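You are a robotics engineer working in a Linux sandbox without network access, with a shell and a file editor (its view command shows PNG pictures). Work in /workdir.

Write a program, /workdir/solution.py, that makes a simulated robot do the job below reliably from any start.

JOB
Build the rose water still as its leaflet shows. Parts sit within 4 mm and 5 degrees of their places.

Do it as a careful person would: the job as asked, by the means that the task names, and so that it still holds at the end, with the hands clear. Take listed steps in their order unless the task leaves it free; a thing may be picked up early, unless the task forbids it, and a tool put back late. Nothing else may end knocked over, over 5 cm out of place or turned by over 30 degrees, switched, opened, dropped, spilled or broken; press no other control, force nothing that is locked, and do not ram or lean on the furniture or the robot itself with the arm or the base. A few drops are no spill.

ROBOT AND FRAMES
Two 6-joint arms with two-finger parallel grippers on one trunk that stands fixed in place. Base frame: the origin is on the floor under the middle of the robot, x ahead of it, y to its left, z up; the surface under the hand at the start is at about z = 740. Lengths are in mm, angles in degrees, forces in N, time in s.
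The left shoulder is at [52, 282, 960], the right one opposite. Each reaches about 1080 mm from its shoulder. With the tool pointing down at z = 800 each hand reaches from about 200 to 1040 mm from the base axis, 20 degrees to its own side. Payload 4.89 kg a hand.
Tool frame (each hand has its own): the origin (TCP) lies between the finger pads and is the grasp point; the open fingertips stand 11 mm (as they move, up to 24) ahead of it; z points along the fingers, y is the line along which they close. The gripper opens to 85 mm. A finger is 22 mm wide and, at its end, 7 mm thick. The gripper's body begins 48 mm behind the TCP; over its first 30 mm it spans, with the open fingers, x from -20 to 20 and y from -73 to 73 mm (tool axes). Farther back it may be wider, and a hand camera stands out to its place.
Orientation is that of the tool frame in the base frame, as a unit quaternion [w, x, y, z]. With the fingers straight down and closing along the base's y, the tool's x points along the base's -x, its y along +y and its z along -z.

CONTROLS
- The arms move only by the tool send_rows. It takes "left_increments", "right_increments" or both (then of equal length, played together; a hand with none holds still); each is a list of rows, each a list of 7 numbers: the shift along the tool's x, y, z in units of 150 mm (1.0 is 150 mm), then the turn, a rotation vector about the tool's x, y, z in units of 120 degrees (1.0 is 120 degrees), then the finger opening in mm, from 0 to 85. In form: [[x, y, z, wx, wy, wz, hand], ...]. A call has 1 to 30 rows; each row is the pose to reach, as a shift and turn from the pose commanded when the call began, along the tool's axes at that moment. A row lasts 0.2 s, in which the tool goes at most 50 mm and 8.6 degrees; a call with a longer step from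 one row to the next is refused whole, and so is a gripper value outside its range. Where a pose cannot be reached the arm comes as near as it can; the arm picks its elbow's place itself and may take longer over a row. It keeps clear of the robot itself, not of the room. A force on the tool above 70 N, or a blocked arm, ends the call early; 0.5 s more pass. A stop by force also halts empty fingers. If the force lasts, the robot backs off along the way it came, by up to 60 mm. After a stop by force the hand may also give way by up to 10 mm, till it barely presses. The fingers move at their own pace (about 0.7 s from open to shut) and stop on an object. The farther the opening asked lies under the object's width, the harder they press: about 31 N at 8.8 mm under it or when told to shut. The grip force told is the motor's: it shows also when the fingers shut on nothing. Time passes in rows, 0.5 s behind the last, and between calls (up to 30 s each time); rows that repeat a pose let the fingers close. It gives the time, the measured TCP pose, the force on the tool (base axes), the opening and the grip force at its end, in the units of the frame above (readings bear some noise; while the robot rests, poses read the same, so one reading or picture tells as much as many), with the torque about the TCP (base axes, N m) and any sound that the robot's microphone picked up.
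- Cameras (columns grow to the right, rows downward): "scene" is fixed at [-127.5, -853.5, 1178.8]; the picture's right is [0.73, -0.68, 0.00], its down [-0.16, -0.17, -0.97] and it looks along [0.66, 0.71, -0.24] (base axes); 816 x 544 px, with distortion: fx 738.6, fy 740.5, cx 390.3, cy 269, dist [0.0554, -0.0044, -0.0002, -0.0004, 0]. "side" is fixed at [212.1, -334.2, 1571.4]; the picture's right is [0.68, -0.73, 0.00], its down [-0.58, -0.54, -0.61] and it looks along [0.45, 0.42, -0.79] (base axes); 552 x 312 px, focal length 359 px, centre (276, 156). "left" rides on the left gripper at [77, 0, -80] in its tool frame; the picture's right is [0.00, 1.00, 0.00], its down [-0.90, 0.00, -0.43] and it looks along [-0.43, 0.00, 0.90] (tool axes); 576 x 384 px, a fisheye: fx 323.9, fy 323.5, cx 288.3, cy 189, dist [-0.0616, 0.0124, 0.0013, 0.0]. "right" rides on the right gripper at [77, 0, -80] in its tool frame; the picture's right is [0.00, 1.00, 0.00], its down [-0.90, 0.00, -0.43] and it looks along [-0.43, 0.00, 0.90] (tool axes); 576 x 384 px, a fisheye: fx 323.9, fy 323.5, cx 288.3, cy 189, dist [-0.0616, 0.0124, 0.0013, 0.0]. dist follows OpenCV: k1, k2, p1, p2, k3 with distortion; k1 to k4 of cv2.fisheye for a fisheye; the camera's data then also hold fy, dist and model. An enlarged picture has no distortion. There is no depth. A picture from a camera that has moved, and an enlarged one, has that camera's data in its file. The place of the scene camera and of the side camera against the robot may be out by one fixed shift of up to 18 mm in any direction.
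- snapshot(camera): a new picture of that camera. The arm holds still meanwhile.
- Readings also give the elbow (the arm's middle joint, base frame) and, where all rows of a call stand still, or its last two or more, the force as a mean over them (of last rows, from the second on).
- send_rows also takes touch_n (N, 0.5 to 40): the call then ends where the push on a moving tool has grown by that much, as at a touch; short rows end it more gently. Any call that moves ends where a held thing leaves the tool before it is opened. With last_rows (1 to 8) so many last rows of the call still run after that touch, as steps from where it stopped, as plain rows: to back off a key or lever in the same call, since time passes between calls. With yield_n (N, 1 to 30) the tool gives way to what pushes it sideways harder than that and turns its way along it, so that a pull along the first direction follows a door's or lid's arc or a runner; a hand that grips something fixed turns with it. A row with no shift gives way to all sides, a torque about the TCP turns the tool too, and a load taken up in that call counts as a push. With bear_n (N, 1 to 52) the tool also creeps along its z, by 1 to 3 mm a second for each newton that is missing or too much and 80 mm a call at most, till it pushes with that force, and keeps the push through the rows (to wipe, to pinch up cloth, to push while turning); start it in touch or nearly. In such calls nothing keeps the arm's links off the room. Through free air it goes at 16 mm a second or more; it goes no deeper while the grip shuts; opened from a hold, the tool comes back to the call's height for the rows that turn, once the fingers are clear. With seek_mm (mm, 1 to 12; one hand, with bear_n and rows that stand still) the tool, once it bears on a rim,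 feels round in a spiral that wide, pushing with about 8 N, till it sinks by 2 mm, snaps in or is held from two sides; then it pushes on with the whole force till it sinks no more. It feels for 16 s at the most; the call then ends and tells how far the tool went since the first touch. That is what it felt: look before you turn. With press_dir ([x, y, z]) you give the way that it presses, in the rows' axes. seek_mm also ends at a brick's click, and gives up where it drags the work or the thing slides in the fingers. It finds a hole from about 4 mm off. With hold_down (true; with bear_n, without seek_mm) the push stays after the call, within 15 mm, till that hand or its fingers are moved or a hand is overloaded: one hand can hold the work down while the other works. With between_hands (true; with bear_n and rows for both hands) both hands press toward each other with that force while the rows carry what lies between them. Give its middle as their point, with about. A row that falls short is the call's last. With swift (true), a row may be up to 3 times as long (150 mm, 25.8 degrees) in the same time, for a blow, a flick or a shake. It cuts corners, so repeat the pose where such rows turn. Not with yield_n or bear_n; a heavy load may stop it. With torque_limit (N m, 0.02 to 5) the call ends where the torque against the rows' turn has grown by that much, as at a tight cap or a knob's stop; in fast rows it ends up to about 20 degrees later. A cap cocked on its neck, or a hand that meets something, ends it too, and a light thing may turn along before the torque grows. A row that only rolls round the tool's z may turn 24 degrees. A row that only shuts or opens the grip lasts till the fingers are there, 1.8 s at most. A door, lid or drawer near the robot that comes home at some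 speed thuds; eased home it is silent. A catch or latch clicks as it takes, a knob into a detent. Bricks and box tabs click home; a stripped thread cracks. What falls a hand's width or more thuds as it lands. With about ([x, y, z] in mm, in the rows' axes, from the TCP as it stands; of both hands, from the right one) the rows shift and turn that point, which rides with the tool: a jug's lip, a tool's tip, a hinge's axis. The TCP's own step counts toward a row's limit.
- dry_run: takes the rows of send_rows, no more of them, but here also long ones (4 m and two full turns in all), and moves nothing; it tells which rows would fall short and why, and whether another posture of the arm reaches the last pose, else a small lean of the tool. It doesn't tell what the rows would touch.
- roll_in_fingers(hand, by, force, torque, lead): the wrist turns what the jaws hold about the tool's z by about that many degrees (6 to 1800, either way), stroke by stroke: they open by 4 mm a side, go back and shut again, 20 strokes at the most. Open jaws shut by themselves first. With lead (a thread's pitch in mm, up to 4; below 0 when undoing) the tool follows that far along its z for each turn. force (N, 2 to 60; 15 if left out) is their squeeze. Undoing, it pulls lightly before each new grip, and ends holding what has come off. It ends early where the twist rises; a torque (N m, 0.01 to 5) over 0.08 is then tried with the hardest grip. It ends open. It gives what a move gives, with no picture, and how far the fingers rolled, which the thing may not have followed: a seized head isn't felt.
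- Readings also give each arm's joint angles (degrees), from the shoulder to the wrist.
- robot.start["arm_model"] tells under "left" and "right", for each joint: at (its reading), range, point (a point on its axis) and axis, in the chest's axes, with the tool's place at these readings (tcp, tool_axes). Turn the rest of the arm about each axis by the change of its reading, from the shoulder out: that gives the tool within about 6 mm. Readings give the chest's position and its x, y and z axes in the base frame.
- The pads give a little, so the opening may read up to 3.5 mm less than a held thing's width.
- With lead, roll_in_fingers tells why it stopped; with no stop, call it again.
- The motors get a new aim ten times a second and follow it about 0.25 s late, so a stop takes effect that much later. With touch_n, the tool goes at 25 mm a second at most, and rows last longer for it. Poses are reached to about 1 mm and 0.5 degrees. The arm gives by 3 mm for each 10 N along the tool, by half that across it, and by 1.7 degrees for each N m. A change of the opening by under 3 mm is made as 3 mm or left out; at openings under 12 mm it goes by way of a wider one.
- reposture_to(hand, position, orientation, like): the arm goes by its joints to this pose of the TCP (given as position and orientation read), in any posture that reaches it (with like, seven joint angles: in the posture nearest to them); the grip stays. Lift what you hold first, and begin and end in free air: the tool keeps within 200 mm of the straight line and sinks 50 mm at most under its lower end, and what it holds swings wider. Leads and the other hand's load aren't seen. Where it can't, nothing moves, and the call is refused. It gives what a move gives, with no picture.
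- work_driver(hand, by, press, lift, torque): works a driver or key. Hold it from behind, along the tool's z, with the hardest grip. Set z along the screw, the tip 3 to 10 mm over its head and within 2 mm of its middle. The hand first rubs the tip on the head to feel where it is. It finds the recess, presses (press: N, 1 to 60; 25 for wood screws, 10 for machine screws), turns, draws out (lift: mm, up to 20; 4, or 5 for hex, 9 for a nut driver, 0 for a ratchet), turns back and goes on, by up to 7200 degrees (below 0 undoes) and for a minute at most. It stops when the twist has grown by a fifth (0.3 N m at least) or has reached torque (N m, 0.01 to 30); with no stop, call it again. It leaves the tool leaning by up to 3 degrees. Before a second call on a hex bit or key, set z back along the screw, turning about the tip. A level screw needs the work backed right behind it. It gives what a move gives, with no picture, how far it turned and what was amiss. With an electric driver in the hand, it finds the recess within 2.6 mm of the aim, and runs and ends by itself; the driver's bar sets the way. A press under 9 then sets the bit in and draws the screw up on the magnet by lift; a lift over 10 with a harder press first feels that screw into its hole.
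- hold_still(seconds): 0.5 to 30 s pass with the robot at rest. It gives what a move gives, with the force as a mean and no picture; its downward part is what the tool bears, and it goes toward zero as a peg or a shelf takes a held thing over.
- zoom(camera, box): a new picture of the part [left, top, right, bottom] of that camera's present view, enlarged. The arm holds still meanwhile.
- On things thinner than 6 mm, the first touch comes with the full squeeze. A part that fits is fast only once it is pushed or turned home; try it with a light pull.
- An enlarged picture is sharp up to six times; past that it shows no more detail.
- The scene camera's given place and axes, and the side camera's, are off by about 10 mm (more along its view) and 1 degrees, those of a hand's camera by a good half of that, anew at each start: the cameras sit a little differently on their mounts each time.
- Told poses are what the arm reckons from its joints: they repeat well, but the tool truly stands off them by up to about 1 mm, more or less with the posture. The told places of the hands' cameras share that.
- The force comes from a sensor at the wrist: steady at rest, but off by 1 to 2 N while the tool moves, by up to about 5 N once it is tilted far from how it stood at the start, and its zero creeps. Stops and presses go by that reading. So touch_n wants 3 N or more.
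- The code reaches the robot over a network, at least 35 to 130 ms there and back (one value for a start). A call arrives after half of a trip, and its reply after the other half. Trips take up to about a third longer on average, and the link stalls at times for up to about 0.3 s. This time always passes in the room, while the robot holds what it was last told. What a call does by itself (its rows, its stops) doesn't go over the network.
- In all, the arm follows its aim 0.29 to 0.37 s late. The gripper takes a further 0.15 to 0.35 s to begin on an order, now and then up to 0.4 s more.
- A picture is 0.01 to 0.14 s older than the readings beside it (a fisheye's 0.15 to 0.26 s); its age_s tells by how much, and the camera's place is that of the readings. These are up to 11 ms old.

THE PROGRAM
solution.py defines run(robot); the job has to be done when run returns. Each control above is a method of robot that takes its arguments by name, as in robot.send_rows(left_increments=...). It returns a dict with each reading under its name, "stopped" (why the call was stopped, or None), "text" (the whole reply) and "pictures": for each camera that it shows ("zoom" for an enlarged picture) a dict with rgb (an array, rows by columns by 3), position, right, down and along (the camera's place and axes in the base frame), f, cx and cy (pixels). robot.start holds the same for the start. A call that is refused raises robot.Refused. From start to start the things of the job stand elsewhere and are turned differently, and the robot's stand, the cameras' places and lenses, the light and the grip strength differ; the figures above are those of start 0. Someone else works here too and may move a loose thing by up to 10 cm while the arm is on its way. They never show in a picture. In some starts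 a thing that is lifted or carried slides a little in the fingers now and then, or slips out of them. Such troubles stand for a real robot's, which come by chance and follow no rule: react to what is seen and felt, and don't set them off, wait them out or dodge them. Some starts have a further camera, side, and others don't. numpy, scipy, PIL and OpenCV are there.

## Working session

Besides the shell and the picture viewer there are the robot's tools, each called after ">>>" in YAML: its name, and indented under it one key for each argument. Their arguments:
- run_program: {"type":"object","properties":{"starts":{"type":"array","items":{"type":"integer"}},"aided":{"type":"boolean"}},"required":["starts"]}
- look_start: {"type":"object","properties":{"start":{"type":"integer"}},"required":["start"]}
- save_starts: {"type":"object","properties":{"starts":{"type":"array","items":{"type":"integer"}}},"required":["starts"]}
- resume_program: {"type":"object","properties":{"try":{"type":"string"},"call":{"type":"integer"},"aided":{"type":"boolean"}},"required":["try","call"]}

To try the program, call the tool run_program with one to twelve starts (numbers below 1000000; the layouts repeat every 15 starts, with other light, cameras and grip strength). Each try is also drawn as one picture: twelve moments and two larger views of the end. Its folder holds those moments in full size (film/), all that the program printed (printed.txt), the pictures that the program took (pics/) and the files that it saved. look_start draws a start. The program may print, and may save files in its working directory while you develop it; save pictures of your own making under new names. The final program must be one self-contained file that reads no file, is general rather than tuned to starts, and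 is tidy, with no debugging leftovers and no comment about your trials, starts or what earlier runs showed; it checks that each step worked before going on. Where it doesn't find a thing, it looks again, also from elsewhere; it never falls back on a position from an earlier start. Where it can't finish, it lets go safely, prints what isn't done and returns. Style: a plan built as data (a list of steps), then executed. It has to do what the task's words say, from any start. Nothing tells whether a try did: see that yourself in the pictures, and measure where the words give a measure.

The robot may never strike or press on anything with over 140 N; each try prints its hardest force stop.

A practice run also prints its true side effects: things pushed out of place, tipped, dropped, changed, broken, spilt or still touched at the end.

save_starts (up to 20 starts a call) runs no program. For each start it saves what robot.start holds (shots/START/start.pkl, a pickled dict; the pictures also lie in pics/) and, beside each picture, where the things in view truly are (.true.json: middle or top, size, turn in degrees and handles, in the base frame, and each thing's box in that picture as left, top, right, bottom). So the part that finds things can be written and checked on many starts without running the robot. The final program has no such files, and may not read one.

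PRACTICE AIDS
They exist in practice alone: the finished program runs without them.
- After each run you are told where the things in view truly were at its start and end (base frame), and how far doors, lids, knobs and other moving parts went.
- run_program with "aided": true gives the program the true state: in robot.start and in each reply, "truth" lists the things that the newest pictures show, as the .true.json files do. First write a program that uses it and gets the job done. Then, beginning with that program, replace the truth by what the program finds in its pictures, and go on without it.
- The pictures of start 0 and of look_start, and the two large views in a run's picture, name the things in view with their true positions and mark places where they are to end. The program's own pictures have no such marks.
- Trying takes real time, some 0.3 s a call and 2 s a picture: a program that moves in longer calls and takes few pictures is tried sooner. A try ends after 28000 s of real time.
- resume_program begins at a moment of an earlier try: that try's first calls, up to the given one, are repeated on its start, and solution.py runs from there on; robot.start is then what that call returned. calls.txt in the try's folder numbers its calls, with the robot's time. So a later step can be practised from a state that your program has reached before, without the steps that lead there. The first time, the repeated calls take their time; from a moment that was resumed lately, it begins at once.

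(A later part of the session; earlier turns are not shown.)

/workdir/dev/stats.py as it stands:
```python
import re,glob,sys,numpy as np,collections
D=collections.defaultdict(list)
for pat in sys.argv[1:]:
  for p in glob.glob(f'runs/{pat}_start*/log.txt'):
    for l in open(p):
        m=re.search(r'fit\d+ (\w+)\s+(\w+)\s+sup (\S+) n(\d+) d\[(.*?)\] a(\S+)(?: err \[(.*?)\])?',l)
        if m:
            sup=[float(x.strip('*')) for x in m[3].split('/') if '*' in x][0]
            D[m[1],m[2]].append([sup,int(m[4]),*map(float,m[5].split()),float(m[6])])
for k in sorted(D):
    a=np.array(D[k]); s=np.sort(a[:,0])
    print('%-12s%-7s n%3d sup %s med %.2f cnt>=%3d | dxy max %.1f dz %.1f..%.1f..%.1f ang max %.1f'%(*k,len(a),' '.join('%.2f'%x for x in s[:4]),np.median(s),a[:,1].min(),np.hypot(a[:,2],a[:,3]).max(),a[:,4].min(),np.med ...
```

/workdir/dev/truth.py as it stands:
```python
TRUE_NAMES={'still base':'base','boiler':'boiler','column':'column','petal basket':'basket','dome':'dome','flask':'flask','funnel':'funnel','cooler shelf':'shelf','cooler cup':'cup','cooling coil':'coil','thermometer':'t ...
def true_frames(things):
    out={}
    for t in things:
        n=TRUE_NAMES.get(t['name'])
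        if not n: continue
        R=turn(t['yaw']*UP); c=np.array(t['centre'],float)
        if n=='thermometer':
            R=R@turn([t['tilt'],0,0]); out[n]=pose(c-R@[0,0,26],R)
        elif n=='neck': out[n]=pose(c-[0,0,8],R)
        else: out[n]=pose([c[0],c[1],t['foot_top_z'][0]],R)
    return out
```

>>> run_program:
  starts: [100,101,102,103,104,105,106,107,108,109,110,112]
  aided: true

```text
start 100: the program ran to its end; ended at 809 s after 357 calls; force stops 0; side effects: none; picture: runs/018_start100/film.png
truly, at the start (base frame, mm): still base middle [770.0, -31.0, 798.0], turned -177.0 degrees; boiler middle [787.0, 135.0, 772.0], turned 90.0 degrees; column middle [605.0, 256.0, 764.0], turned 31.0 degrees; petal basket middle [716.0, 244.0, 765.0], turned -80.0 degrees; dome middle [783.0, 393.0, 769.0], turned 74.0 degrees; flask middle [1000.0, 141.0, 767.0], turned 57.0 degrees; funnel middle [960.0, -407.0, 755.0], turned 144.0 degrees; cooler shelf middle [661.0, -288.0, 756.0], turned -117.0 degrees; cooler cup middle [771.0, -169.0, 768.0], turned 165.0 degrees; cooling coil middle [1037.0, -199.0, 804.0], turned -107.0 degrees; thermometer middle [915.0, -303.0, 750.0], turned -15.0 degrees; swan neck middle [935.0, 321.0, 798.0], turned -82.0 degrees; shelf rest middle [661.0, -288.0, 746.0], turned -117.0 degrees
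truly, at the end (base frame, mm): still base middle [770.0, -31.0, 798.0], turned -177.0 degrees; boiler middle [832.0, -28.0, 800.0], turned 90.0 degrees; column middle [832.0, -29.0, 849.0], turned 16.0 degrees; petal basket middle [833.0, -29.0, 861.0], turned -95.0 degrees; dome middle [833.0, -29.0, 894.0], turned 45.0 degrees; flask middle [703.0, -34.0, 781.0], turned -153.0 degrees; funnel middle [703.0, -34.0, 812.0], turned -142.0 degrees; cooler shelf middle [702.0, -34.0, 844.0], turned 3.0 degrees; cooler cup middle [701.0, -34.0, 869.0], turned 166.0 degrees; cooling coil middle [703.0, -35.0, 873.0], turned 14.0 degrees; thermometer middle [834.0, -29.0, 950.0], turned 105.0 degrees; swan neck middle [769.0, -32.0, 931.0], turned -178.0 degrees
Setback: the dome is not where it was seen.
The still is built.

start 101: the program ran to its end; ended at 704 s after 313 calls; force stops 0; side effects: none; picture: runs/018_start101/film.png
truly, at the start (base frame, mm): still base middle [849.0, 92.0, 798.0], turned -89.0 degrees; boiler middle [695.0, 73.0, 772.0], turned 75.0 degrees; column middle [734.0, 328.0, 764.0], turned -70.0 degrees; petal basket middle [652.0, 272.0, 765.0], turned 83.0 degrees; dome middle [810.0, 448.0, 769.0], turned 172.0 degrees; flask middle [756.0, -123.0, 767.0], turned -108.0 degrees; funnel middle [689.0, -198.0, 755.0], turned -178.0 degrees; cooler shelf middle [791.0, -258.0, 756.0], turned -95.0 degrees; cooler cup middle [638.0, -45.0, 768.0], turned -68.0 degrees; cooling coil middle [917.0, -92.0, 804.0], turned -88.0 degrees; thermometer middle [946.0, -232.0, 750.0], turned -106.0 degrees; swan neck middle [907.0, 355.0, 798.0], turned -95.0 degrees; shelf rest middle [791.0, -258.0, 746.0],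 turned -95.0 degrees; coil block middle [918.0, -120.0, 761.0], turned -88.0 degrees; neck block middle [906.0, 340.0, 765.0], turned -95.0 degrees
truly, at the end (base frame, mm): still base middle [849.0, 92.0, 798.0], turned -89.0 degrees; boiler middle [849.0, 153.0, 800.0], turned 76.0 degrees; column middle [849.0, 153.0, 849.0], turned -84.0 degrees; petal basket middle [849.0, 154.0, 861.0], turned 67.0 degrees; dome middle [850.0, 153.0, 894.0], turned 142.0 degrees; flask middle [851.0, 23.0, 781.0], turned -93.0 degrees; funnel middle [851.0, 23.0, 812.0], turned -177.0 degrees; cooler shelf middle [851.0, 24.0, 844.0], turned -89.0 degrees; cooler cup middle [850.0, 24.0, 869.0], turned -68.0 degrees; cooling coil middle [851.0, 24.0, 873.0], turned -73.0 degrees; thermometer middle [848.0, 154.0, 950.0], turned 135.0 degrees; swan neck middle [850.0, 89.0, 931.0], turned -89.0 degrees; tray middle [720.0, -685.0, 754.0], turned -90.0 degrees
The still is built.

start 102: the program ran to its end; ended at 657 s after 310 calls; force stops 0; side effects: none; picture: runs/018_start102/film.png
truly, at the start (base frame, mm): still base middle [849.0, 89.0, 798.0], turned -83.0 degrees; boiler middle [783.0, 372.0, 772.0], turned 14.0 degrees; column middle [678.0, 177.0, 764.0], turned -70.0 degrees; petal basket middle [544.0, 222.0, 765.0], turned 105.0 degrees; dome middle [685.0, 519.0, 769.0], turned 18.0 degrees; flask middle [572.0, -88.0, 767.0], turned -53.0 degrees; funnel middle [657.0, -31.0, 755.0], turned -57.0 degrees; cooler shelf middle [654.0, -225.0, 756.0], turned -93.0 degrees; cooler cup middle [962.0, -268.0, 768.0], turned -35.0 degrees; cooling coil middle [851.0, -114.0, 804.0], turned -81.0 degrees; thermometer middle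 [808.0, -280.0, 750.0], turned 118.0 degrees; swan neck middle [931.0, 402.0, 798.0], turned -92.0 degrees; shelf rest middle [654.0, -225.0, 746.0], turned -93.0 degrees
truly, at the end (base frame, mm): still base middle [849.0, 89.0, 798.0], turned -83.0 degrees; boiler middle [842.0, 150.0, 800.0], turned -1.0 degrees; column middle [842.0, 150.0, 849.0], turned -70.0 degrees; petal basket middle [842.0, 150.0, 861.0], turned 90.0 degrees; dome middle [842.0, 151.0, 894.0], turned -12.0 degrees; flask middle [858.0, 22.0, 781.0], turned -38.0 degrees; funnel middle [858.0, 22.0, 812.0], turned -42.0 degrees; cooler shelf middle [858.0, 22.0, 844.0], turned -83.0 degrees; cooler cup middle [857.0, 22.0, 869.0], turned -19.0 degrees; cooling coil middle [857.0, 22.0, 873.0], turned -80.0 degrees; thermometer middle [843.0, 151.0, 950.0], turned 135.0 degrees; swan neck middle [850.0, 86.0, 931.0], turned -84.0 degrees; tray middle [670.0, -685.0, 754.0], turned -90.0 degrees; end cap middle [690.0, 715.0, 747.0], turned -90.0 degrees; bush middle [690.0, 770.0, 744.0], turned -90.0 degrees
The still is built.

start 103: the program ran to its end; ended at 743 s after 332 calls; force stops 0; side effects: none; picture: runs/018_start103/film.png
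truly, at the start (base frame, mm): still base middle [755.0, 93.0, 798.0], turned -90.0 degrees; boiler middle [588.0, 490.0, 772.0], turned -84.0 degrees; column middle [531.0, 188.0, 764.0], turned -13.0 degrees; petal basket middle [635.0, 324.0, 765.0], turned -64.0 degrees; dome middle [867.0, 217.0, 769.0], turned 179.0 degrees; flask middle [637.0, -59.0, 767.0], turned 75.0 degrees; funnel middle [563.0, -102.0, 755.0], turned -172.0 degrees; cooler shelf middle [590.0, -251.0, 756.0], turned -97.0 degrees; cooler cup middle [740.0, -327.0, 768.0], turned -147.0 degrees; cooling coil middle [830.0, -145.0, 804.0], turned -101.0 degrees; thermometer middle [564.0, -35.0, 750.0], turned -136.0 degrees; swan neck middle [791.0, 394.0, 798.0], turned -61.0 degrees; shelf rest middle [590.0, -251.0, 746.0], turned -97.0 degrees; neck block middle [798.0, 381.0, 765.0], turned -61.0 degrees; coil block middle [825.0, -173.0, 761.0], turned -101.0 degrees
truly, at the end (base frame, mm): still base middle [755.0, 93.0, 798.0], turned -90.0 degrees; boiler middle [756.0, 155.0, 800.0], turned -115.0 degrees; column middle [757.0, 155.0, 849.0], turned -13.0 degrees; petal basket middle [757.0, 156.0, 861.0], turned -79.0 degrees; dome middle [757.0, 156.0, 894.0], turned 164.0 degrees; flask middle [755.0, 26.0, 781.0], turned 74.0 degrees; funnel middle [756.0, 26.0, 812.0], turned -159.0 degrees; cooler shelf middle [755.0, 25.0, 844.0], turned -90.0 degrees; cooler cup middle [754.0, 25.0, 869.0], turned -119.0 degrees; cooling coil middle [755.0, 25.0, 873.0], turned -84.0 degrees; thermometer middle [757.0, 155.0, 950.0], turned 130.0 degrees; swan neck middle [756.0, 91.0, 931.0], turned -91.0 degrees; tray middle [620.0, -685.0, 754.0], turned -90.0 degrees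; end cap middle [640.0, 715.0, 747.0], turned -90.0 degrees; bush middle [640.0, 770.0, 744.0], turned -90.0 degrees; drive gear middle [715.0, 645.0, 774.0], turned -90.0 degrees
Setback: the cup did not meet its seat as it should.
The still is built.

start 104: the program ran to its end; ended at 784 s after 352 calls; force stops 0; side effects: none; picture: runs/018_start104/film.png
truly, at the start (base frame, mm): still base middle [878.0, -5.0, 798.0], turned 68.0 degrees; boiler middle [743.0, 215.0, 772.0], turned -112.0 degrees; column middle [614.0, 257.0, 764.0], turned 35.0 degrees; petal basket middle [860.0, 321.0, 765.0], turned 75.0 degrees; dome middle [710.0, 107.0, 769.0], turned 89.0 degrees; flask middle [617.0, -25.0, 767.0], turned 88.0 degrees; funnel middle [796.0, -198.0, 755.0], turned 64.0 degrees; cooler shelf middle [792.0, -341.0, 756.0], turned -86.0 degrees; cooler cup middle [1009.0, -326.0, 768.0], turned 102.0 degrees; cooling coil middle [899.0, -193.0, 804.0], turned -82.0 degrees; thermometer middle [644.0, -177.0, 750.0], turned 26.0 degrees; swan neck middle [979.0, 305.0, 798.0], turned -86.0 degrees; shelf rest middle [792.0, -341.0, 746.0], turned -86.0 degrees; drive gear middle [815.0, 545.0, 774.0], turned -90.0 degrees; coil block middle [903.0, -221.0, 761.0], turned -82.0 degrees; neck block middle [980.0, 290.0, 765.0], turned -86.0 degrees
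truly, at the end (base frame, mm): still base middle [878.0, -5.0, 798.0], turned 68.0 degrees; boiler middle [855.0, -62.0, 800.0], turned -142.0 degrees; column middle [856.0, -62.0, 849.0], turned 5.0 degrees; petal basket middle [856.0, -62.0, 861.0], turned 46.0 degrees; dome middle [856.0, -63.0, 894.0], turned 74.0 degrees; flask middle [904.0, 58.0, 781.0], turned 95.0 degrees; funnel middle [904.0, 58.0, 812.0], turned 79.0 degrees; cooler shelf middle [904.0, 59.0, 844.0], turned 68.0 degrees; cooler cup middle [903.0, 58.0, 869.0], turned 116.0 degrees; cooling coil middle [904.0, 58.0, 873.0], turned -127.0 degrees; thermometer middle [857.0, -63.0, 950.0], turned 106.0 degrees; swan neck middle [880.0, -3.0, 931.0], turned 69.0 degrees
Setback: the flask is not where it was seen.
The still is built.

start 105: the program ran to its end; ended at 747 s after 338 calls; force stops 0; side effects: none; picture: runs/018_start105/film.png
truly, at the start (base frame, mm): still base middle [747.0, 101.0, 798.0], turned -78.0 degrees; boiler middle [559.0, 336.0, 772.0], turned -79.0 degrees; column middle [688.0, 404.0, 764.0], turned -94.0 degrees; petal basket middle [564.0, 151.0, 765.0], turned 56.0 degrees; dome middle [677.0, 301.0, 769.0], turned -76.0 degrees; flask middle [903.0, 134.0, 767.0], turned -128.0 degrees; funnel middle [629.0, -248.0, 755.0], turned 135.0 degrees; cooler shelf middle [629.0, -132.0, 756.0], turned -107.0 degrees; cooler cup middle [542.0, -21.0, 768.0], turned -58.0 degrees; cooling coil middle [889.0, -134.0, 804.0], turned -94.0 degrees; thermometer middle [822.0, -114.0, 750.0], turned -5.0 degrees; swan neck middle [862.0, 370.0, 798.0], turned -105.0 degrees; shelf rest middle [629.0, -132.0, 746.0], turned -107.0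 degrees; neck block middle [858.0, 356.0, 765.0], turned -105.0 degrees; coil block middle [887.0, -162.0, 761.0], turned -94.0 degrees
truly, at the end (base frame, mm): still base middle [747.0, 101.0, 798.0], turned -78.0 degrees; boiler middle [734.0, 161.0, 800.0], turned -94.0 degrees; column middle [735.0, 161.0, 849.0], turned -124.0 degrees; petal basket middle [735.0, 162.0, 861.0], turned 56.0 degrees; dome middle [735.0, 162.0, 894.0], turned -91.0 degrees; flask middle [761.0, 35.0, 781.0], turned -128.0 degrees; funnel middle [761.0, 34.0, 812.0], turned 164.0 degrees; cooler shelf middle [762.0, 34.0, 844.0], turned -78.0 degrees; cooler cup middle [762.0, 34.0, 869.0], turned -43.0 degrees; cooling coil middle [762.0, 34.0, 873.0], turned -79.0 degrees; thermometer middle [736.0, 161.0, 950.0], turned 122.0 degrees; swan neck middle [749.0, 98.0, 931.0], turned -78.0 degrees; tray middle [620.0, -685.0, 754.0], turned -90.0 degrees; end cap middle [640.0, 715.0, 747.0], turned -90.0 degrees; bush middle [640.0, 770.0, 744.0], turned -90.0 degrees; drive gear middle [715.0, 645.0, 774.0], turned -90.0 degrees
The still is built.

start 106: the program ran to its end; ended at 790 s after 348 calls; force stops 0; side effects: none; picture: runs/018_start106/film.png
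truly, at the start (base frame, mm): still base middle [619.0, -12.0, 798.0], turned -88.0 degrees; boiler middle [524.0, 226.0, 772.0], turned 16.0 degrees; column middle [388.0, 299.0, 764.0], turned -59.0 degrees; petal basket middle [909.0, 219.0, 765.0], turned 144.0 degrees; dome middle [691.0, 401.0, 769.0], turned 66.0 degrees; flask middle [418.0, 29.0, 767.0], turned -21.0 degrees; funnel middle [493.0, -87.0, 755.0], turned -71.0 degrees; cooler shelf middle [679.0, -386.0, 756.0], turned -120.0 degrees; cooler cup middle [415.0, -151.0, 768.0], turned -44.0 degrees; cooling coil middle [708.0, -227.0, 804.0], turned -57.0 degrees; thermometer middle [549.0, -377.0, 750.0], turned -167.0 degrees; swan neck middle [687.0, 259.0, 798.0], turned -87.0 degrees; shelf rest middle [679.0, -386.0, 746.0], turned -120.0 degrees; coil block middle [723.0, -250.0, 761.0], turned -57.0 degrees; neck block middle [687.0, 244.0, 765.0], turned -87.0 degrees; still leaflet middle [903.0, -111.0, 873.0], turned -94.0 degrees
truly, at the end (base frame, mm): still base middle [619.0, -12.0, 798.0], turned -88.0 degrees; boiler middle [618.0, 50.0, 800.0], turned 1.0 degrees; column middle [617.0, 50.0, 849.0], turned -74.0 degrees; petal basket middle [617.0, 51.0, 861.0], turned 129.0 degrees; dome middle [618.0, 50.0, 894.0], turned 37.0 degrees; flask middle [621.0, -79.0, 781.0], turned -51.0 degrees; funnel middle [622.0, -79.0, 812.0], turned -86.0 degrees; cooler shelf middle [622.0, -80.0, 844.0], turned -88.0 degrees; cooler cup middle [621.0, -80.0, 869.0], turned -43.0 degrees; cooling coil middle [622.0, -80.0, 873.0], turned -41.0 degrees; thermometer middle [618.0, 50.0, 950.0], turned 135.0 degrees; swan neck middle [620.0, -15.0, 931.0], turned -88.0 degrees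; drive gear middle [565.0, 545.0, 774.0], turned -90.0 degrees; tray middle [470.0, -785.0, 754.0], turned -90.0 degrees; crank handle middle [640.0, 585.0, 755.0], turned -90.0 degrees; beater middle [715.0, 673.0, 786.0], turned -90.0 degrees
Setback: the basket is not where it was seen.
The still is built.

start 107: the program ran to its end; ended at 675 s after 294 calls; force stops 0; side effects: none; picture: runs/018_start107/film.png
truly, at the start (base frame, mm): still base middle [616.0, -99.0, 798.0], turned 138.0 degrees; boiler middle [693.0, 176.0, 772.0], turned 42.0 degrees; column middle [736.0, 406.0, 764.0], turned -85.0 degrees; petal basket middle [635.0, 304.0, 765.0], turned 63.0 degrees; dome middle [732.0, 310.0, 769.0], turned -177.0 degrees; flask middle [525.0, 94.0, 767.0], turned 46.0 degrees; funnel middle [779.0, -308.0, 755.0], turned 13.0 degrees; cooler shelf middle [662.0, -319.0, 756.0], turned -64.0 degrees; cooler cup middle [908.0, -260.0, 768.0], turned 10.0 degrees; cooling coil middle [799.0, -120.0, 804.0], turned -65.0 degrees; thermometer middle [791.0, -369.0, 750.0], turned -5.0 degrees; swan neck middle [883.0, 285.0, 798.0], turned -100.0 degrees; shelf rest middle [662.0, -319.0, 746.0], turned -64.0 degrees; neck block middle [880.0, 270.0, 765.0], turned -100.0 degrees; coil block middle [811.0, -145.0, 761.0], turned -65.0 degrees
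truly, at the end (base frame, mm): still base middle [616.0, -99.0, 798.0], turned 138.0 degrees; boiler middle [663.0, -141.0, 800.0], turned 27.0 degrees; column middle [663.0, -140.0, 849.0], turned -130.0 degrees; petal basket middle [663.0, -140.0, 861.0], turned 32.0 degrees; dome middle [663.0, -140.0, 894.0], turned 153.0 degrees; flask middle [566.0, -52.0, 781.0], turned 46.0 degrees; funnel middle [566.0, -52.0, 812.0], turned 43.0 degrees; cooler shelf middle [566.0, -53.0, 844.0], turned -42.0 degrees; cooler cup middle [567.0, -52.0, 869.0], turned 41.0 degrees; cooling coil middle [567.0, -52.0, 873.0], turned -50.0 degrees; thermometer middle [662.0, -139.0, 950.0], turned 91.0 degrees; swan neck middle [615.0, -96.0, 931.0], turned 137.0 degrees; end cap middle [640.0, 665.0, 747.0], turned -90.0 degrees; tray middle [620.0, -735.0, 754.0], turned -90.0 degrees; bush middle [640.0, 720.0, 744.0], turned -90.0 degrees; drive gear middle [715.0, 595.0, 774.0], turned -90.0 degrees
The still is built.

start 108: the program ran to its end; ended at 752 s after 354 calls; force stops 0; side effects: none; picture: runs/018_start108/film.png
truly, at the start (base frame, mm): still base middle [875.0, 139.0, 798.0], turned -88.0 degrees; boiler middle [725.0, 301.0, 772.0], turned -96.0 degrees; column middle [842.0, 363.0, 764.0], turned 9.0 degrees; petal basket middle [883.0, 537.0, 765.0], turned -63.0 degrees; dome middle [793.0, 466.0, 769.0], turned -101.0 degrees; flask middle [657.0, -30.0, 767.0], turned -126.0 degrees; funnel middle [706.0, 78.0, 755.0], turned 7.0 degrees; cooler shelf middle [805.0, -199.0, 756.0], turned -101.0 degrees; cooler cup middle [613.0, 58.0, 768.0], turned -84.0 degrees; cooling coil middle [916.0, -78.0, 804.0],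 turned -88.0 degrees; thermometer middle [711.0, 161.0, 750.0], turned -130.0 degrees; swan neck middle [991.0, 449.0, 798.0], turned -90.0 degrees; shelf rest middle [805.0, -199.0, 746.0], turned -101.0 degrees; drive gear middle [815.0, 695.0, 774.0], turned -90.0 degrees
truly, at the end (base frame, mm): still base middle [875.0, 139.0, 798.0], turned -88.0 degrees; boiler middle [873.0, 201.0, 800.0], turned -96.0 degrees; column middle [873.0, 201.0, 849.0], turned 8.0 degrees; petal basket middle [873.0, 201.0, 861.0], turned -78.0 degrees; dome middle [874.0, 201.0, 894.0], turned -115.0 degrees; flask middle [878.0, 71.0, 781.0], turned -112.0 degrees; funnel middle [878.0, 70.0, 812.0], turned 7.0 degrees; cooler shelf middle [877.0, 71.0, 844.0], turned -88.0 degrees; cooler cup middle [877.0, 70.0, 869.0], turned -68.0 degrees; cooling coil middle [877.0, 69.0, 873.0], turned -103.0 degrees; thermometer middle [874.0, 200.0, 950.0], turned 74.0 degrees; swan neck middle [876.0, 135.0, 931.0], turned -89.0 degrees; tray middle [720.0, -635.0, 754.0], turned -90.0 degrees
Setback: the hand met something by the cup.
The still is built.

start 109: the program ran to its end; ended at 782 s after 336 calls; force stops 0; side effects: none; picture: runs/018_start109/film.png
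truly, at the start (base frame, mm): still base middle [763.0, 44.0, 798.0], turned 175.0 degrees; boiler middle [694.0, 271.0, 772.0], turned 69.0 degrees; column middle [635.0, 402.0, 764.0], turned -84.0 degrees; petal basket middle [915.0, 191.0, 765.0], turned -92.0 degrees; dome middle [816.0, 429.0, 769.0], turned -15.0 degrees; flask middle [544.0, -181.0, 767.0], turned 153.0 degrees; funnel middle [770.0, -198.0, 755.0], turned 157.0 degrees; cooler shelf middle [772.0, -301.0, 756.0], turned -57.0 degrees; cooler cup middle [775.0, -103.0, 768.0], turned -142.0 degrees; cooling coil middle [869.0, -116.0, 804.0], turned -83.0 degrees; thermometer middle [917.0, -240.0, 750.0], turned -15.0 degrees; swan neck middle [931.0, 355.0, 798.0], turned -85.0 degrees; shelf rest middle [772.0, -301.0, 746.0], turned -57.0 degrees
truly, at the end (base frame, mm): still base middle [763.0, 44.0, 798.0], turned 175.0 degrees; boiler middle [825.0, 37.0, 800.0], turned 54.0 degrees; column middle [825.0, 38.0, 849.0], turned -114.0 degrees; petal basket middle [825.0, 38.0, 861.0], turned -107.0 degrees; dome middle [825.0, 38.0, 894.0], turned -45.0 degrees; flask middle [696.0, 50.0, 781.0], turned -162.0 degrees; funnel middle [696.0, 50.0, 812.0], turned -158.0 degrees; cooler shelf middle [695.0, 50.0, 844.0], turned -5.0 degrees; cooler cup middle [696.0, 51.0, 869.0], turned -127.0 degrees; cooling coil middle [696.0, 50.0, 873.0], turned -68.0 degrees; thermometer middle [825.0, 37.0, 950.0], turned 119.0 degrees; swan neck middle [760.0, 44.0, 931.0], turned 174.0 degrees; tray middle [670.0, -735.0, 754.0], turned -90.0 degrees; end cap middle [690.0, 665.0, 747.0], turned -90.0 degrees; bush middle [690.0, 720.0, 744.0], turned -90.0 degrees
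Setback: the boiler is not where it was seen.
The still is built.

start 110: the program ran to its end; ended at 686 s after 301 calls; force stops 0; side effects: none; picture: runs/018_start110/film.png
truly, at the start (base frame, mm): still base middle [836.0, 6.0, 798.0], turned -84.0 degrees; boiler middle [655.0, 176.0, 772.0], turned -138.0 degrees; column middle [566.0, 375.0, 764.0], turned 104.0 degrees; petal basket middle [611.0, 48.0, 765.0], turned 78.0 degrees; dome middle [1030.0, 251.0, 769.0], turned 51.0 degrees; flask middle [673.0, -160.0, 767.0], turned -142.0 degrees; funnel middle [616.0, -47.0, 755.0], turned 144.0 degrees; cooler shelf middle [853.0, -373.0, 756.0], turned -117.0 degrees; cooler cup middle [645.0, -437.0, 768.0], turned 101.0 degrees; cooling coil middle [895.0, -178.0, 804.0], turned -97.0 degrees; thermometer middle [743.0, -325.0, 750.0], turned -63.0 degrees; swan neck middle [846.0, 305.0, 798.0], turned -95.0 degrees; shelf rest middle [853.0, -373.0, 746.0], turned -117.0 degrees; coil block middle [892.0, -206.0, 761.0], turned -97.0 degrees; neck block middle [845.0, 290.0, 765.0], turned -95.0 degrees
truly, at the end (base frame, mm): still base middle [836.0, 6.0, 798.0], turned -84.0 degrees; boiler middle [830.0, 67.0, 800.0], turned -137.0 degrees; column middle [830.0, 68.0, 849.0], turned 73.0 degrees; petal basket middle [830.0, 68.0, 861.0], turned 79.0 degrees; dome middle [830.0, 67.0, 894.0], turned -9.0 degrees; flask middle [844.0, -61.0, 781.0], turned -143.0 degrees; funnel middle [844.0, -61.0, 812.0], turned 144.0 degrees; cooler shelf middle [844.0, -62.0, 844.0], turned -84.0 degrees; cooler cup middle [844.0, -62.0, 869.0], turned 131.0 degrees; cooling coil middle [845.0, -62.0, 873.0],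 turned -81.0 degrees; thermometer middle [830.0, 67.0, 950.0], turned 130.0 degrees; swan neck middle [837.0, 2.0, 931.0], turned -83.0 degrees; end cap middle [690.0, 615.0, 747.0], turned -90.0 degrees; bush middle [690.0, 670.0, 744.0], turned -90.0 degrees; tray middle [670.0, -785.0, 754.0], turned -90.0 degrees
The still is built.

start 112: the program ran to its end; ended at 676 s after 323 calls; force stops 0; side effects: none; picture: runs/018_start112/film.png
truly, at the start (base frame, mm): still base middle [906.0, 135.0, 798.0], turned 85.0 degrees; boiler middle [732.0, 341.0, 772.0], turned -133.0 degrees; column middle [642.0, 458.0, 764.0], turned 97.0 degrees; petal basket middle [770.0, 190.0, 765.0], turned 48.0 degrees; dome middle [1107.0, 430.0, 769.0], turned 81.0 degrees; flask middle [702.0, 51.0, 767.0], turned -49.0 degrees; funnel middle [675.0, 158.0, 755.0], turned -146.0 degrees; cooler shelf middle [774.0, -104.0, 756.0], turned -73.0 degrees; cooler cup middle [1064.0, -161.0, 768.0], turned 141.0 degrees; cooling coil middle [892.0, -59.0, 804.0], turned -65.0 degrees; thermometer middle [620.0, 56.0, 750.0], turned -45.0 degrees; swan neck middle [928.0, 462.0, 798.0], turned -57.0 degrees; shelf rest middle [774.0, -104.0, 746.0], turned -73.0 degrees
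truly, at the end (base frame, mm): still base middle [906.0, 135.0, 798.0], turned 85.0 degrees; boiler middle [901.0, 73.0, 800.0], turned -148.0 degrees; column middle [902.0, 74.0, 849.0], turned 67.0 degrees; petal basket middle [902.0, 74.0, 861.0], turned 47.0 degrees; dome middle [902.0, 74.0, 894.0], turned 5.0 degrees; flask middle [913.0, 203.0, 781.0], turned -34.0 degrees; funnel middle [913.0, 203.0, 812.0], turned -131.0 degrees; cooler shelf middle [912.0, 203.0, 844.0], turned -95.0 degrees; cooler cup middle [912.0, 202.0, 869.0], turned 141.0 degrees; cooling coil middle [912.0, 203.0, 874.0], turned -35.0 degrees; thermometer middle [902.0, 75.0, 950.0], turned 105.0 degrees; swan neck middle [907.0, 140.0, 932.0], turned 86.0 degrees; tray middle [720.0, -635.0, 754.0], turned -90.0 degrees
The still is built.
```

```bash
cd /workdir; cat /tmp/cov.txt; for s in 103 108; do sed -n '/PICK cup/,/PICK coil/p' runs/018_start$s/log.txt | grep -v "inspect\|climb" | cut -c1-230; done; python3 dev/stats.py 018
```

```text
Traceback (most recent call last):
  File "/workdir/dev/t23.py", line 24, in <module>
    for k in (map(int,ks) if ks else range((name not in STANDS)+len(FALLEN[name]))):
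              ^^^^^^^^^^^^^^^^^^^^^^^^^^^^^^^^^^^^^^^^^^^^^^^^^^^^^^^^^^^^^^^^^^^^
ValueError: invalid literal for int() with base 10: '1,3'
[ 453] PICK cup right cost 0.0 tilt 0 call 194 real 542
[ 461]    fit043 sight_part  cup    sup 0.73*/0.73 n171 d[0.2 0.1 0.9] a0.0 err [-0.8  0.2 -0.4] tilt 0
[ 470]    fit044 sight_part  cup    sup 0.83*/0.83 n171 d[-0.2 -0.2  0.7] a0.0 err [-1.  -0.  -0.6] tilt 0
[ 475]    held width 56.6 force [ 0.1 -0.3 -1.4]
[ 482]    fit045 sight_load  cup    sup 0.76*/0.77/0.77/0.77 n165 d[-0.7 -0.2  0.5] a0.1 err [-0.8 -0.9 -0.3] tilt 0
[ 482]    fit046 sight_seats base   sup 0.53*/0.53 n697 d[-0.4 -0.1  0.1] a0.1 err [ 0.2 -0.3 -0.2] tilt 0
[ 482]    fit047 sight_seats shelf  sup 0.54* n120 d[ 0.2 -0.1  0.2] a0.0 err [-0.8 -0.4 -1.1] tilt 0
[ 488]    lower: 6.6 above, force [-0.3 -0.3  1.2] call 209
[ 495]    STOPPED send_rows stopped in row 3 (right hand): it sank and bears again, or is held from two sides; the com call 210
[ 496]    SEEK [-1.4 -2.5  0.7] [ 0.4 -1.5  1.5] time: 495.1 left_position: [449.6, 649.8, 1100.3] left_orientation: [-0.001, 0.003, 1.0, 0.0] left_contact_force: [0.4, -0.3, -0.1] left_mean force: [0.18, -0.2, -0.18] left_moment:
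[ 500] >>> Setback: the cup did not meet its seat as it should.
[ 504]    fit048 sight_load  cup    sup 0.27/0.80*/0.80/0.79 n164 d[ 0.3  0.4 -6.1] a1.6 err [-0.1 -0.7 -0.4] tilt 2
[ 504]    fit049 sight_seats base   sup 0.54*/0.54 n698 d[-0.1  0.4  0.1] a0.2 err [ 0.1  0.  -0.1] tilt 0
[ 504]    fit050 sight_seats shelf  sup 0.51* n117 d[-0.3  0.   0.1] a0.0 err [-0.3 -0.  -1.2] tilt 0
[ 509]    fit051 sight_load  cup    sup 0.79*/0.79/0.79/0.79 n165 d[ 0.2 -0.3 -0.2] a0.1 err [-0.4 -0.4 -0.3] tilt 0
[ 509]    fit052 sight_seats base   sup 0.54*/0.54 n680 d[ 0.2 -0.3 -0. ] a0.1 err [ 0.4 -0.2 -0.3] tilt 0
[ 509]    fit053 sight_seats shelf  sup 0.54* n119 d[-0.  -0.1  0.3] a0.0 err [-0.  -0.4 -1. ] tilt 0
[ 516]    lower: 0.1 above, force [-0.2 -0.1  0.7] call 222
[ 522]    fit054 sight_fitted cup    sup 0.82*/0.84 n170 d[-0.2  0.4  0.8] a0.1 err [-0.3  0.  -0.2] tilt 0
[ 522] PICK coil right cost 0.0 tilt 0 call 226 real 645
[ 422] PICK cup left cost 0.3 tilt 15 call 198 real 539
[ 437]    fit040 sight_part  cup    sup 0.82*/0.82 n173 d[0.3 0.2 1.1] a0.0 err [-0.5 -0.2 -0.4] tilt 0
[ 448] >>> Setback: the hand met something by the cup.
[ 448] LOCATE cup call 207
[ 480]    finds044 cup 5 views 0.64@565,32/0 0.64@565,32/0 0.64@565,32/0 0.64@565,32/0 0.64@565,32/0 truth [566.0, 33.0, 768.0] 0
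[ 493]    LOCATED cup err [-0.8 -0.4 -0.5] tilt 0 z 1 true tilt 0
[ 493] PICK cup left cost 0.3 tilt 15 call 230 real 591
[ 506]    fit080 sight_part  cup    sup 0.82*/0.81 n173 d[0.1 0.  0.3] a0.0 err [-0.7 -0.4 -0.2] tilt 0
[ 515]    fit081 sight_part  cup    sup 0.85*/0.85 n172 d[0.  0.  0.2] a0.0 err [-0.7 -0.4 -0.3] tilt 0
[ 519]    held width 56.7 force [-0.4 -0.2 -1.1]
[ 527]    fit082 sight_load  cup    sup 0.81*/0.81/0.81/0.80 n168 d[ 0.  -0.1 -0.4] a0.4 err [-0.3 -0.5 -0.1] tilt 1
[ 527]    fit083 sight_seats base   sup 0.63*/0.63 n294 d[-0.6 -0.8  0.5] a0.1 err [-0.5 -0.5  0.1] tilt 0
[ 527]    fit084 sight_seats shelf  sup 0.66* n108 d[-0.1 -0.1  0.6] a0.0 err [-0.3 -0.6 -0.9] tilt 0
[ 533]    lower: 0.7 above, force [0.1 0.1 1.2] call 245
[ 540]    fit085 sight_fitted cup    sup 0.86*/0.87 n173 d[0.5 0.  1.1] a0.1 err [-0.8 -0.5 -0. ] tilt 0
[ 540] PICK coil right cost 1.0 tilt 30 call 249 real 656
climb       basket  n  5 sup 0.00 0.16 0.17 0.64 med 0.17 cnt>=245 | dxy max 2.8 dz -1.0..0.0..1.8 ang max 3.3
climb       boiler  n  8 sup 0.03 0.76 0.76 0.76 med 0.77 cnt>=616 | dxy max 4.2 dz -1.4..0.0..-0.0 ang max 3.8
climb       cup     n  9 sup 0.08 0.08 0.80 0.80 med 0.80 cnt>=335 | dxy max 5.0 dz -3.3..0.0..-0.0 ang max 4.7
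climb       dome    n  8 sup 0.02 0.67 0.67 0.67 med 0.68 cnt>=331 | dxy max 0.5 dz -0.0..0.0..-0.0 ang max 0.7
climb       flask   n 10 sup 0.00 0.50 0.50 0.55 med 0.56 cnt>=536 | dxy max 0.4 dz 0.0..0.1..0.1 ang max 3.8
inspect     basket  n 21 sup 0.00 0.10 0.11 0.11 med 0.13 cnt>=193 | dxy max 6.3 dz -1.4..-0.1..0.4 ang max 4.9
inspect     boiler  n 28 sup 0.02 0.07 0.08 0.08 med 0.11 cnt>=314 | dxy max 17.3 dz -1.0..0.3..1.2 ang max 13.8
inspect     cup     n 29 sup 0.05 0.10 0.10 0.11 med 0.24 cnt>=221 | dxy max 6.3 dz -1.0..0.1..1.4 ang max 17.7
inspect     dome    n 46 sup 0.02 0.09 0.10 0.12 med 0.15 cnt>=220 | dxy max 14.7 dz -1.7..0.2..1.2 ang max 10.7
inspect     flask   n 30 sup 0.00 0.09 0.10 0.10 med 0.14 cnt>=533 | dxy max 7.8 dz -1.0..0.4..1.4 ang max 15.0
sight_fittedbasket  n 12 sup 0.74 0.76 0.79 0.83 med 0.84 cnt>=104 | dxy max 0.9 dz 0.4..0.6..1.7 ang max 0.2
sight_fittedboiler  n 12 sup 0.79 0.82 0.82 0.83 med 0.85 cnt>=273 | dxy max 0.9 dz 0.9..1.2..1.7 ang max 0.2
sight_fittedcoil    n 12 sup 0.76 0.78 0.79 0.80 med 0.81 cnt>=101 | dxy max 1.1 dz 0.5..1.6..2.9 ang max 4.2
sight_fittedcolumn  n 12 sup 0.61 0.62 0.62 0.65 med 0.66 cnt>=211 | dxy max 1.5 dz 0.6..0.9..2.0 ang max 1.4
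sight_fittedcup     n 12 sup 0.79 0.80 0.81 0.81 med 0.81 cnt>=150 | dxy max 1.1 dz -0.2..0.4..1.1 ang max 0.4
sight_fitteddome    n 12 sup 0.66 0.70 0.71 0.71 med 0.72 cnt>=150 | dxy max 1.1 dz 0.1..0.6..2.3 ang max 0.9
sight_fittedflask   n 12 sup 0.54 0.57 0.58 0.60 med 0.61 cnt>=229 | dxy max 1.0 dz 0.5..0.9..2.1 ang max 0.4
sight_fittedfunnel  n 12 sup 0.67 0.71 0.74 0.76 med 0.78 cnt>=116 | dxy max 1.0 dz -0.0..0.5..2.0 ang max 0.2
sight_fittedneck    n 12 sup 0.53 0.57 0.57 0.58 med 0.59 cnt>=170 | dxy max 1.2 dz 0.1..0.5..2.7 ang max 2.7
sight_fittedshelf   n 12 sup 0.57 0.61 0.63 0.64 med 0.69 cnt>=132 | dxy max 0.8 dz -1.1..-0.2..0.2 ang max 0.7
sight_fittedthermo  n 12 sup 0.65 0.65 0.66 0.68 med 0.71 cnt>=106 | dxy max 1.0 dz -0.2..0.5..1.2 ang max 0.2
sight_load  basket  n 12 sup 0.72 0.74 0.74 0.74 med 0.77 cnt>=128 | dxy max 0.8 dz -0.2..0.6..1.7 ang max 0.9
sight_load  boiler  n 12 sup 0.64 0.71 0.72 0.73 med 0.74 cnt>=266 | dxy max 1.0 dz -0.5..0.5..1.0 ang max 0.4
sight_load  coil    n 12 sup 0.68 0.71 0.74 0.75 med 0.78 cnt>= 81 | dxy max 1.9 dz -0.2..0.2..1.6 ang max 3.3
sight_load  column  n 12 sup 0.60 0.61 0.62 0.63 med 0.64 cnt>=196 | dxy max 0.7 dz -0.2..0.7..1.2 ang max 0.6
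sight_load  cup     n 14 sup 0.75 0.76 0.78 0.78 med 0.80 cnt>=110 | dxy max 0.8 dz -6.1..0.3..0.6 ang max 1.6
sight_load  dome    n 12 sup 0.63 0.72 0.74 0.75 med 0.77 cnt>=104 | dxy max 0.7 dz -0.1..0.4..1.6 ang max 0.6
sight_load  flask   n 12 sup 0.56 0.56 0.56 0.59 med 0.61 cnt>=171 | dxy max 1.1 dz -0.1..0.6..1.2 ang max 0.8
sight_load  funnel  n 13 sup 0.59 0.63 0.63 0.63 med 0.65 cnt>=105 | dxy max 0.8 dz -0.2..0.3..4.1 ang max 0.6
sight_load  neck    n 13 sup 0.58 0.58 0.58 0.64 med 0.67 cnt>=148 | dxy max 1.6 dz -0.3..0.7..1.8 ang max 1.1
sight_load  shelf   n 12 sup 0.59 0.62 0.64 0.67 med 0.70 cnt>=125 | dxy max 0.9 dz -1.4..-0.7..0.4 ang max 0.5
sight_load  thermo  n 12 sup 0.46 0.49 0.54 0.55 med 0.58 cnt>=121 | dxy max 2.0 dz -0.6..0.2..2.1 ang max 1.5
sight_part  basket  n 26 sup 0.01 0.68 0.68 0.69 med 0.77 cnt>=143 | dxy max 0.6 dz -0.0..0.6..1.2 ang max 0.0
sight_part  boiler  n 26 sup 0.03 0.73 0.75 0.76 med 0.79 cnt>=275 | dxy max 1.7 dz -0.3..0.9..1.6 ang max 0.0
sight_part  coil    n 24 sup 0.69 0.69 0.73 0.74 med 0.78 cnt>= 84 | dxy max 0.8 dz -0.2..0.5..0.9 ang max 0.0
sight_part  column  n 24 sup 0.61 0.63 0.63 0.63 med 0.67 cnt>=200 | dxy max 0.7 dz 0.5..0.9..1.4 ang max 0.0
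sight_part  cup     n 25 sup 0.66 0.70 0.71 0.73 med 0.80 cnt>=114 | dxy max 1.1 dz -0.5..0.5..1.4 ang max 0.0
sight_part  dome    n 26 sup 0.00 0.68 0.68 0.69 med 0.74 cnt>=110 | dxy max 1.2 dz -0.1..0.5..1.0 ang max 0.0
sight_part  flask   n 26 sup 0.00 0.53 0.54 0.55 med 0.58 cnt>=224 | dxy max 2.0 dz -0.9..0.6..1.5 ang max 0.0
sight_part  funnel  n 24 sup 0.67 0.70 0.70 0.71 med 0.74 cnt>=116 | dxy max 1.5 dz -0.3..0.5..1.2 ang max 0.0
sight_part  neck    n 24 sup 0.53 0.60 0.60 0.64 med 0.69 cnt>=194 | dxy max 1.0 dz 0.4..0.7..1.2 ang max 0.3
sight_part  shelf   n 24 sup 0.70 0.70 0.70 0.71 med 0.76 cnt>=126 | dxy max 1.7 dz -1.2..-0.4..0.2 ang max 0.3
sight_part  thermo  n 24 sup 0.54 0.55 0.56 0.56 med 0.59 cnt>=136 | dxy max 2.3 dz 0.0..0.3..1.2 ang max 4.1
sight_seats base    n135 sup 0.36 0.38 0.38 0.39 med 0.55 cnt>=140 | dxy max 1.8 dz -1.3..0.3..1.8 ang max 0.8
sight_seats boiler  n 12 sup 0.72 0.74 0.74 0.75 med 0.77 cnt>=228 | dxy max 0.2 dz 0.6..1.3..1.6 ang max 0.0
sight_seats coil    n 12 sup 0.17 0.37 0.54 0.55 med 0.59 cnt>= 70 | dxy max 1.7 dz -0.1..0.3..1.0 ang max 0.0
sight_seats column  n 24 sup 0.50 0.52 0.57 0.58 med 0.69 cnt>=153 | dxy max 0.4 dz -0.1..0.7..1.4 ang max 0.0
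sight_seats cup     n 12 sup 0.74 0.76 0.76 0.78 med 0.79 cnt>=112 | dxy max 0.7 dz -0.4..0.2..0.6 ang max 0.0
sight_seats dome    n 12 sup 0.49 0.55 0.57 0.59 med 0.62 cnt>=122 | dxy max 1.2 dz -0.5..0.3..1.1 ang max 0.0
sight_seats flask   n 13 sup 0.50 0.50 0.52 0.53 med 0.54 cnt>=167 | dxy max 0.6 dz -0.5..0.7..1.2 ang max 0.0
sight_seats neck    n 12 sup 0.54 0.61 0.63 0.63 med 0.65 cnt>=109 | dxy max 0.4 dz 0.1..0.6..1.3 ang max 0.0
sight_seats shelf   n 14 sup 0.51 0.54 0.54 0.56 med 0.62 cnt>=103 | dxy max 0.3 dz -0.6..-0.1..0.6 ang max 0.0
```

```bash
cd /workdir && ls && wc -l src/*.py && cat dev/build.sh dev/h_cfg.py dev/h_drop.py dev/sumr.sh
```

```text
data
dev
old
pics
runs
shots
solution.py
src
start0
tools_truth.py
    16 src/a_head.py
   135 src/b_kin.py
   114 src/c_arm.py
   201 src/d_shapes.py
   180 src/e_kit.py
   254 src/f_view.py
   309 src/g_find.py
   225 src/h_plan.py
   542 src/i_job.py
  1976 total
#!/bin/bash
# usage: build.sh [final | extra hook files...]
cd /workdir
cat src/*.py > solution.py
if [ "$1" != final ]; then (echo; cat dev/truth.py dev/hooks.py "$@") >> solution.py; fi
python3 -c "import ast;ast.parse(open('solution.py').read())" && wc -l solution.py
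MISS_STARTS = []
DROP_SHARE = {None: 0.3, "shelf": 0.5, "cup": 0.5, "coil": 0.5, "neck": 0.5}
DROP_SPAN = 0.05, 0.8
DROP_TILT = 0.5
_START = int(_os.getcwd().split('start')[-1].split('_')[0])
_RNG = np.random.default_rng(_START + int(_os.getcwd().split('/')[-1][:3]) * 1000)
_MISSED = set() if _START in MISS_STARTS else set(GRIPS)
_TO_DROP = set() if _START in MISS_STARTS else {n for n in GRIPS if _RNG.random() < DROP_SHARE.get(n, DROP_SHARE[None])}
def _lower(self, arm, frame, slack, _orig=Builder.lower):
    name = arm.load.name
    if slack == 6 and name not in _MISSED:
        _MISSED.add(name); a = _RNG.random() * 2 * np.pi; off = 3.6 * np.array([np.cos(a), np.sin(a), 0])
        _say('   FORCED MISS', off); frame = shifted(frame, off)
    return _orig(self, arm, frame, slack)
Builder.lower = _lower
def _follow(arm, tools, pace, _orig=Arm.follow):
    if arm.load and pace == Arm.STEADY and arm.load.name in _TO_DROP and len(tools) > 6:
        _TO_DROP.discard(arm.load.name); k = max(int(len(tools) * _RNG.uniform(*DROP_SPAN)), 1)
        _orig(arm, tools[:k], pace)
        if _RNG.random() < DROP_TILT:
            for _ in range(20):
                goal = arm.aim @ pose(rotation=turn([_RNG.normal() * 25, _RNG.normal() * 25, 0]))
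                way = sweep(arm.aim, goal)
                if arm.linkage.follows(way) and Space(_S['scene']).room(arm, way).min() > 8:
                    _orig(arm, way, pace); break
        f = arm.tool @ arm.load.frame
        _say('FORCED DROP', arm.load.name, f[:3, 3], 'tilt %.0f' % _tilt(f))
        arm.opening = min(arm.width + 5, 85); arm.play(np.array([arm.aim, shifted(arm.aim, _RNG.normal(size=3) * [6, 6, 0])]), 4)
        return False
    return _orig(arm, tools, pace)
Arm.follow = _follow
_wrap(Builder, 'build', lambda j: _S.update(scene=j.scene))
#!/bin/bash
# usage: sumr.sh run pattern width
cd /workdir; for d in $(ls -d runs/$1_start* | sort -t t -k3 -n); do echo "== ${d#*start}"; grep -E "${2:->>>|STOPPED|SOUND|SHORT|Trace}" $d/log.txt | cut -c1-${3:-150} | uniq -f2 | head -${4:-14}; done
```

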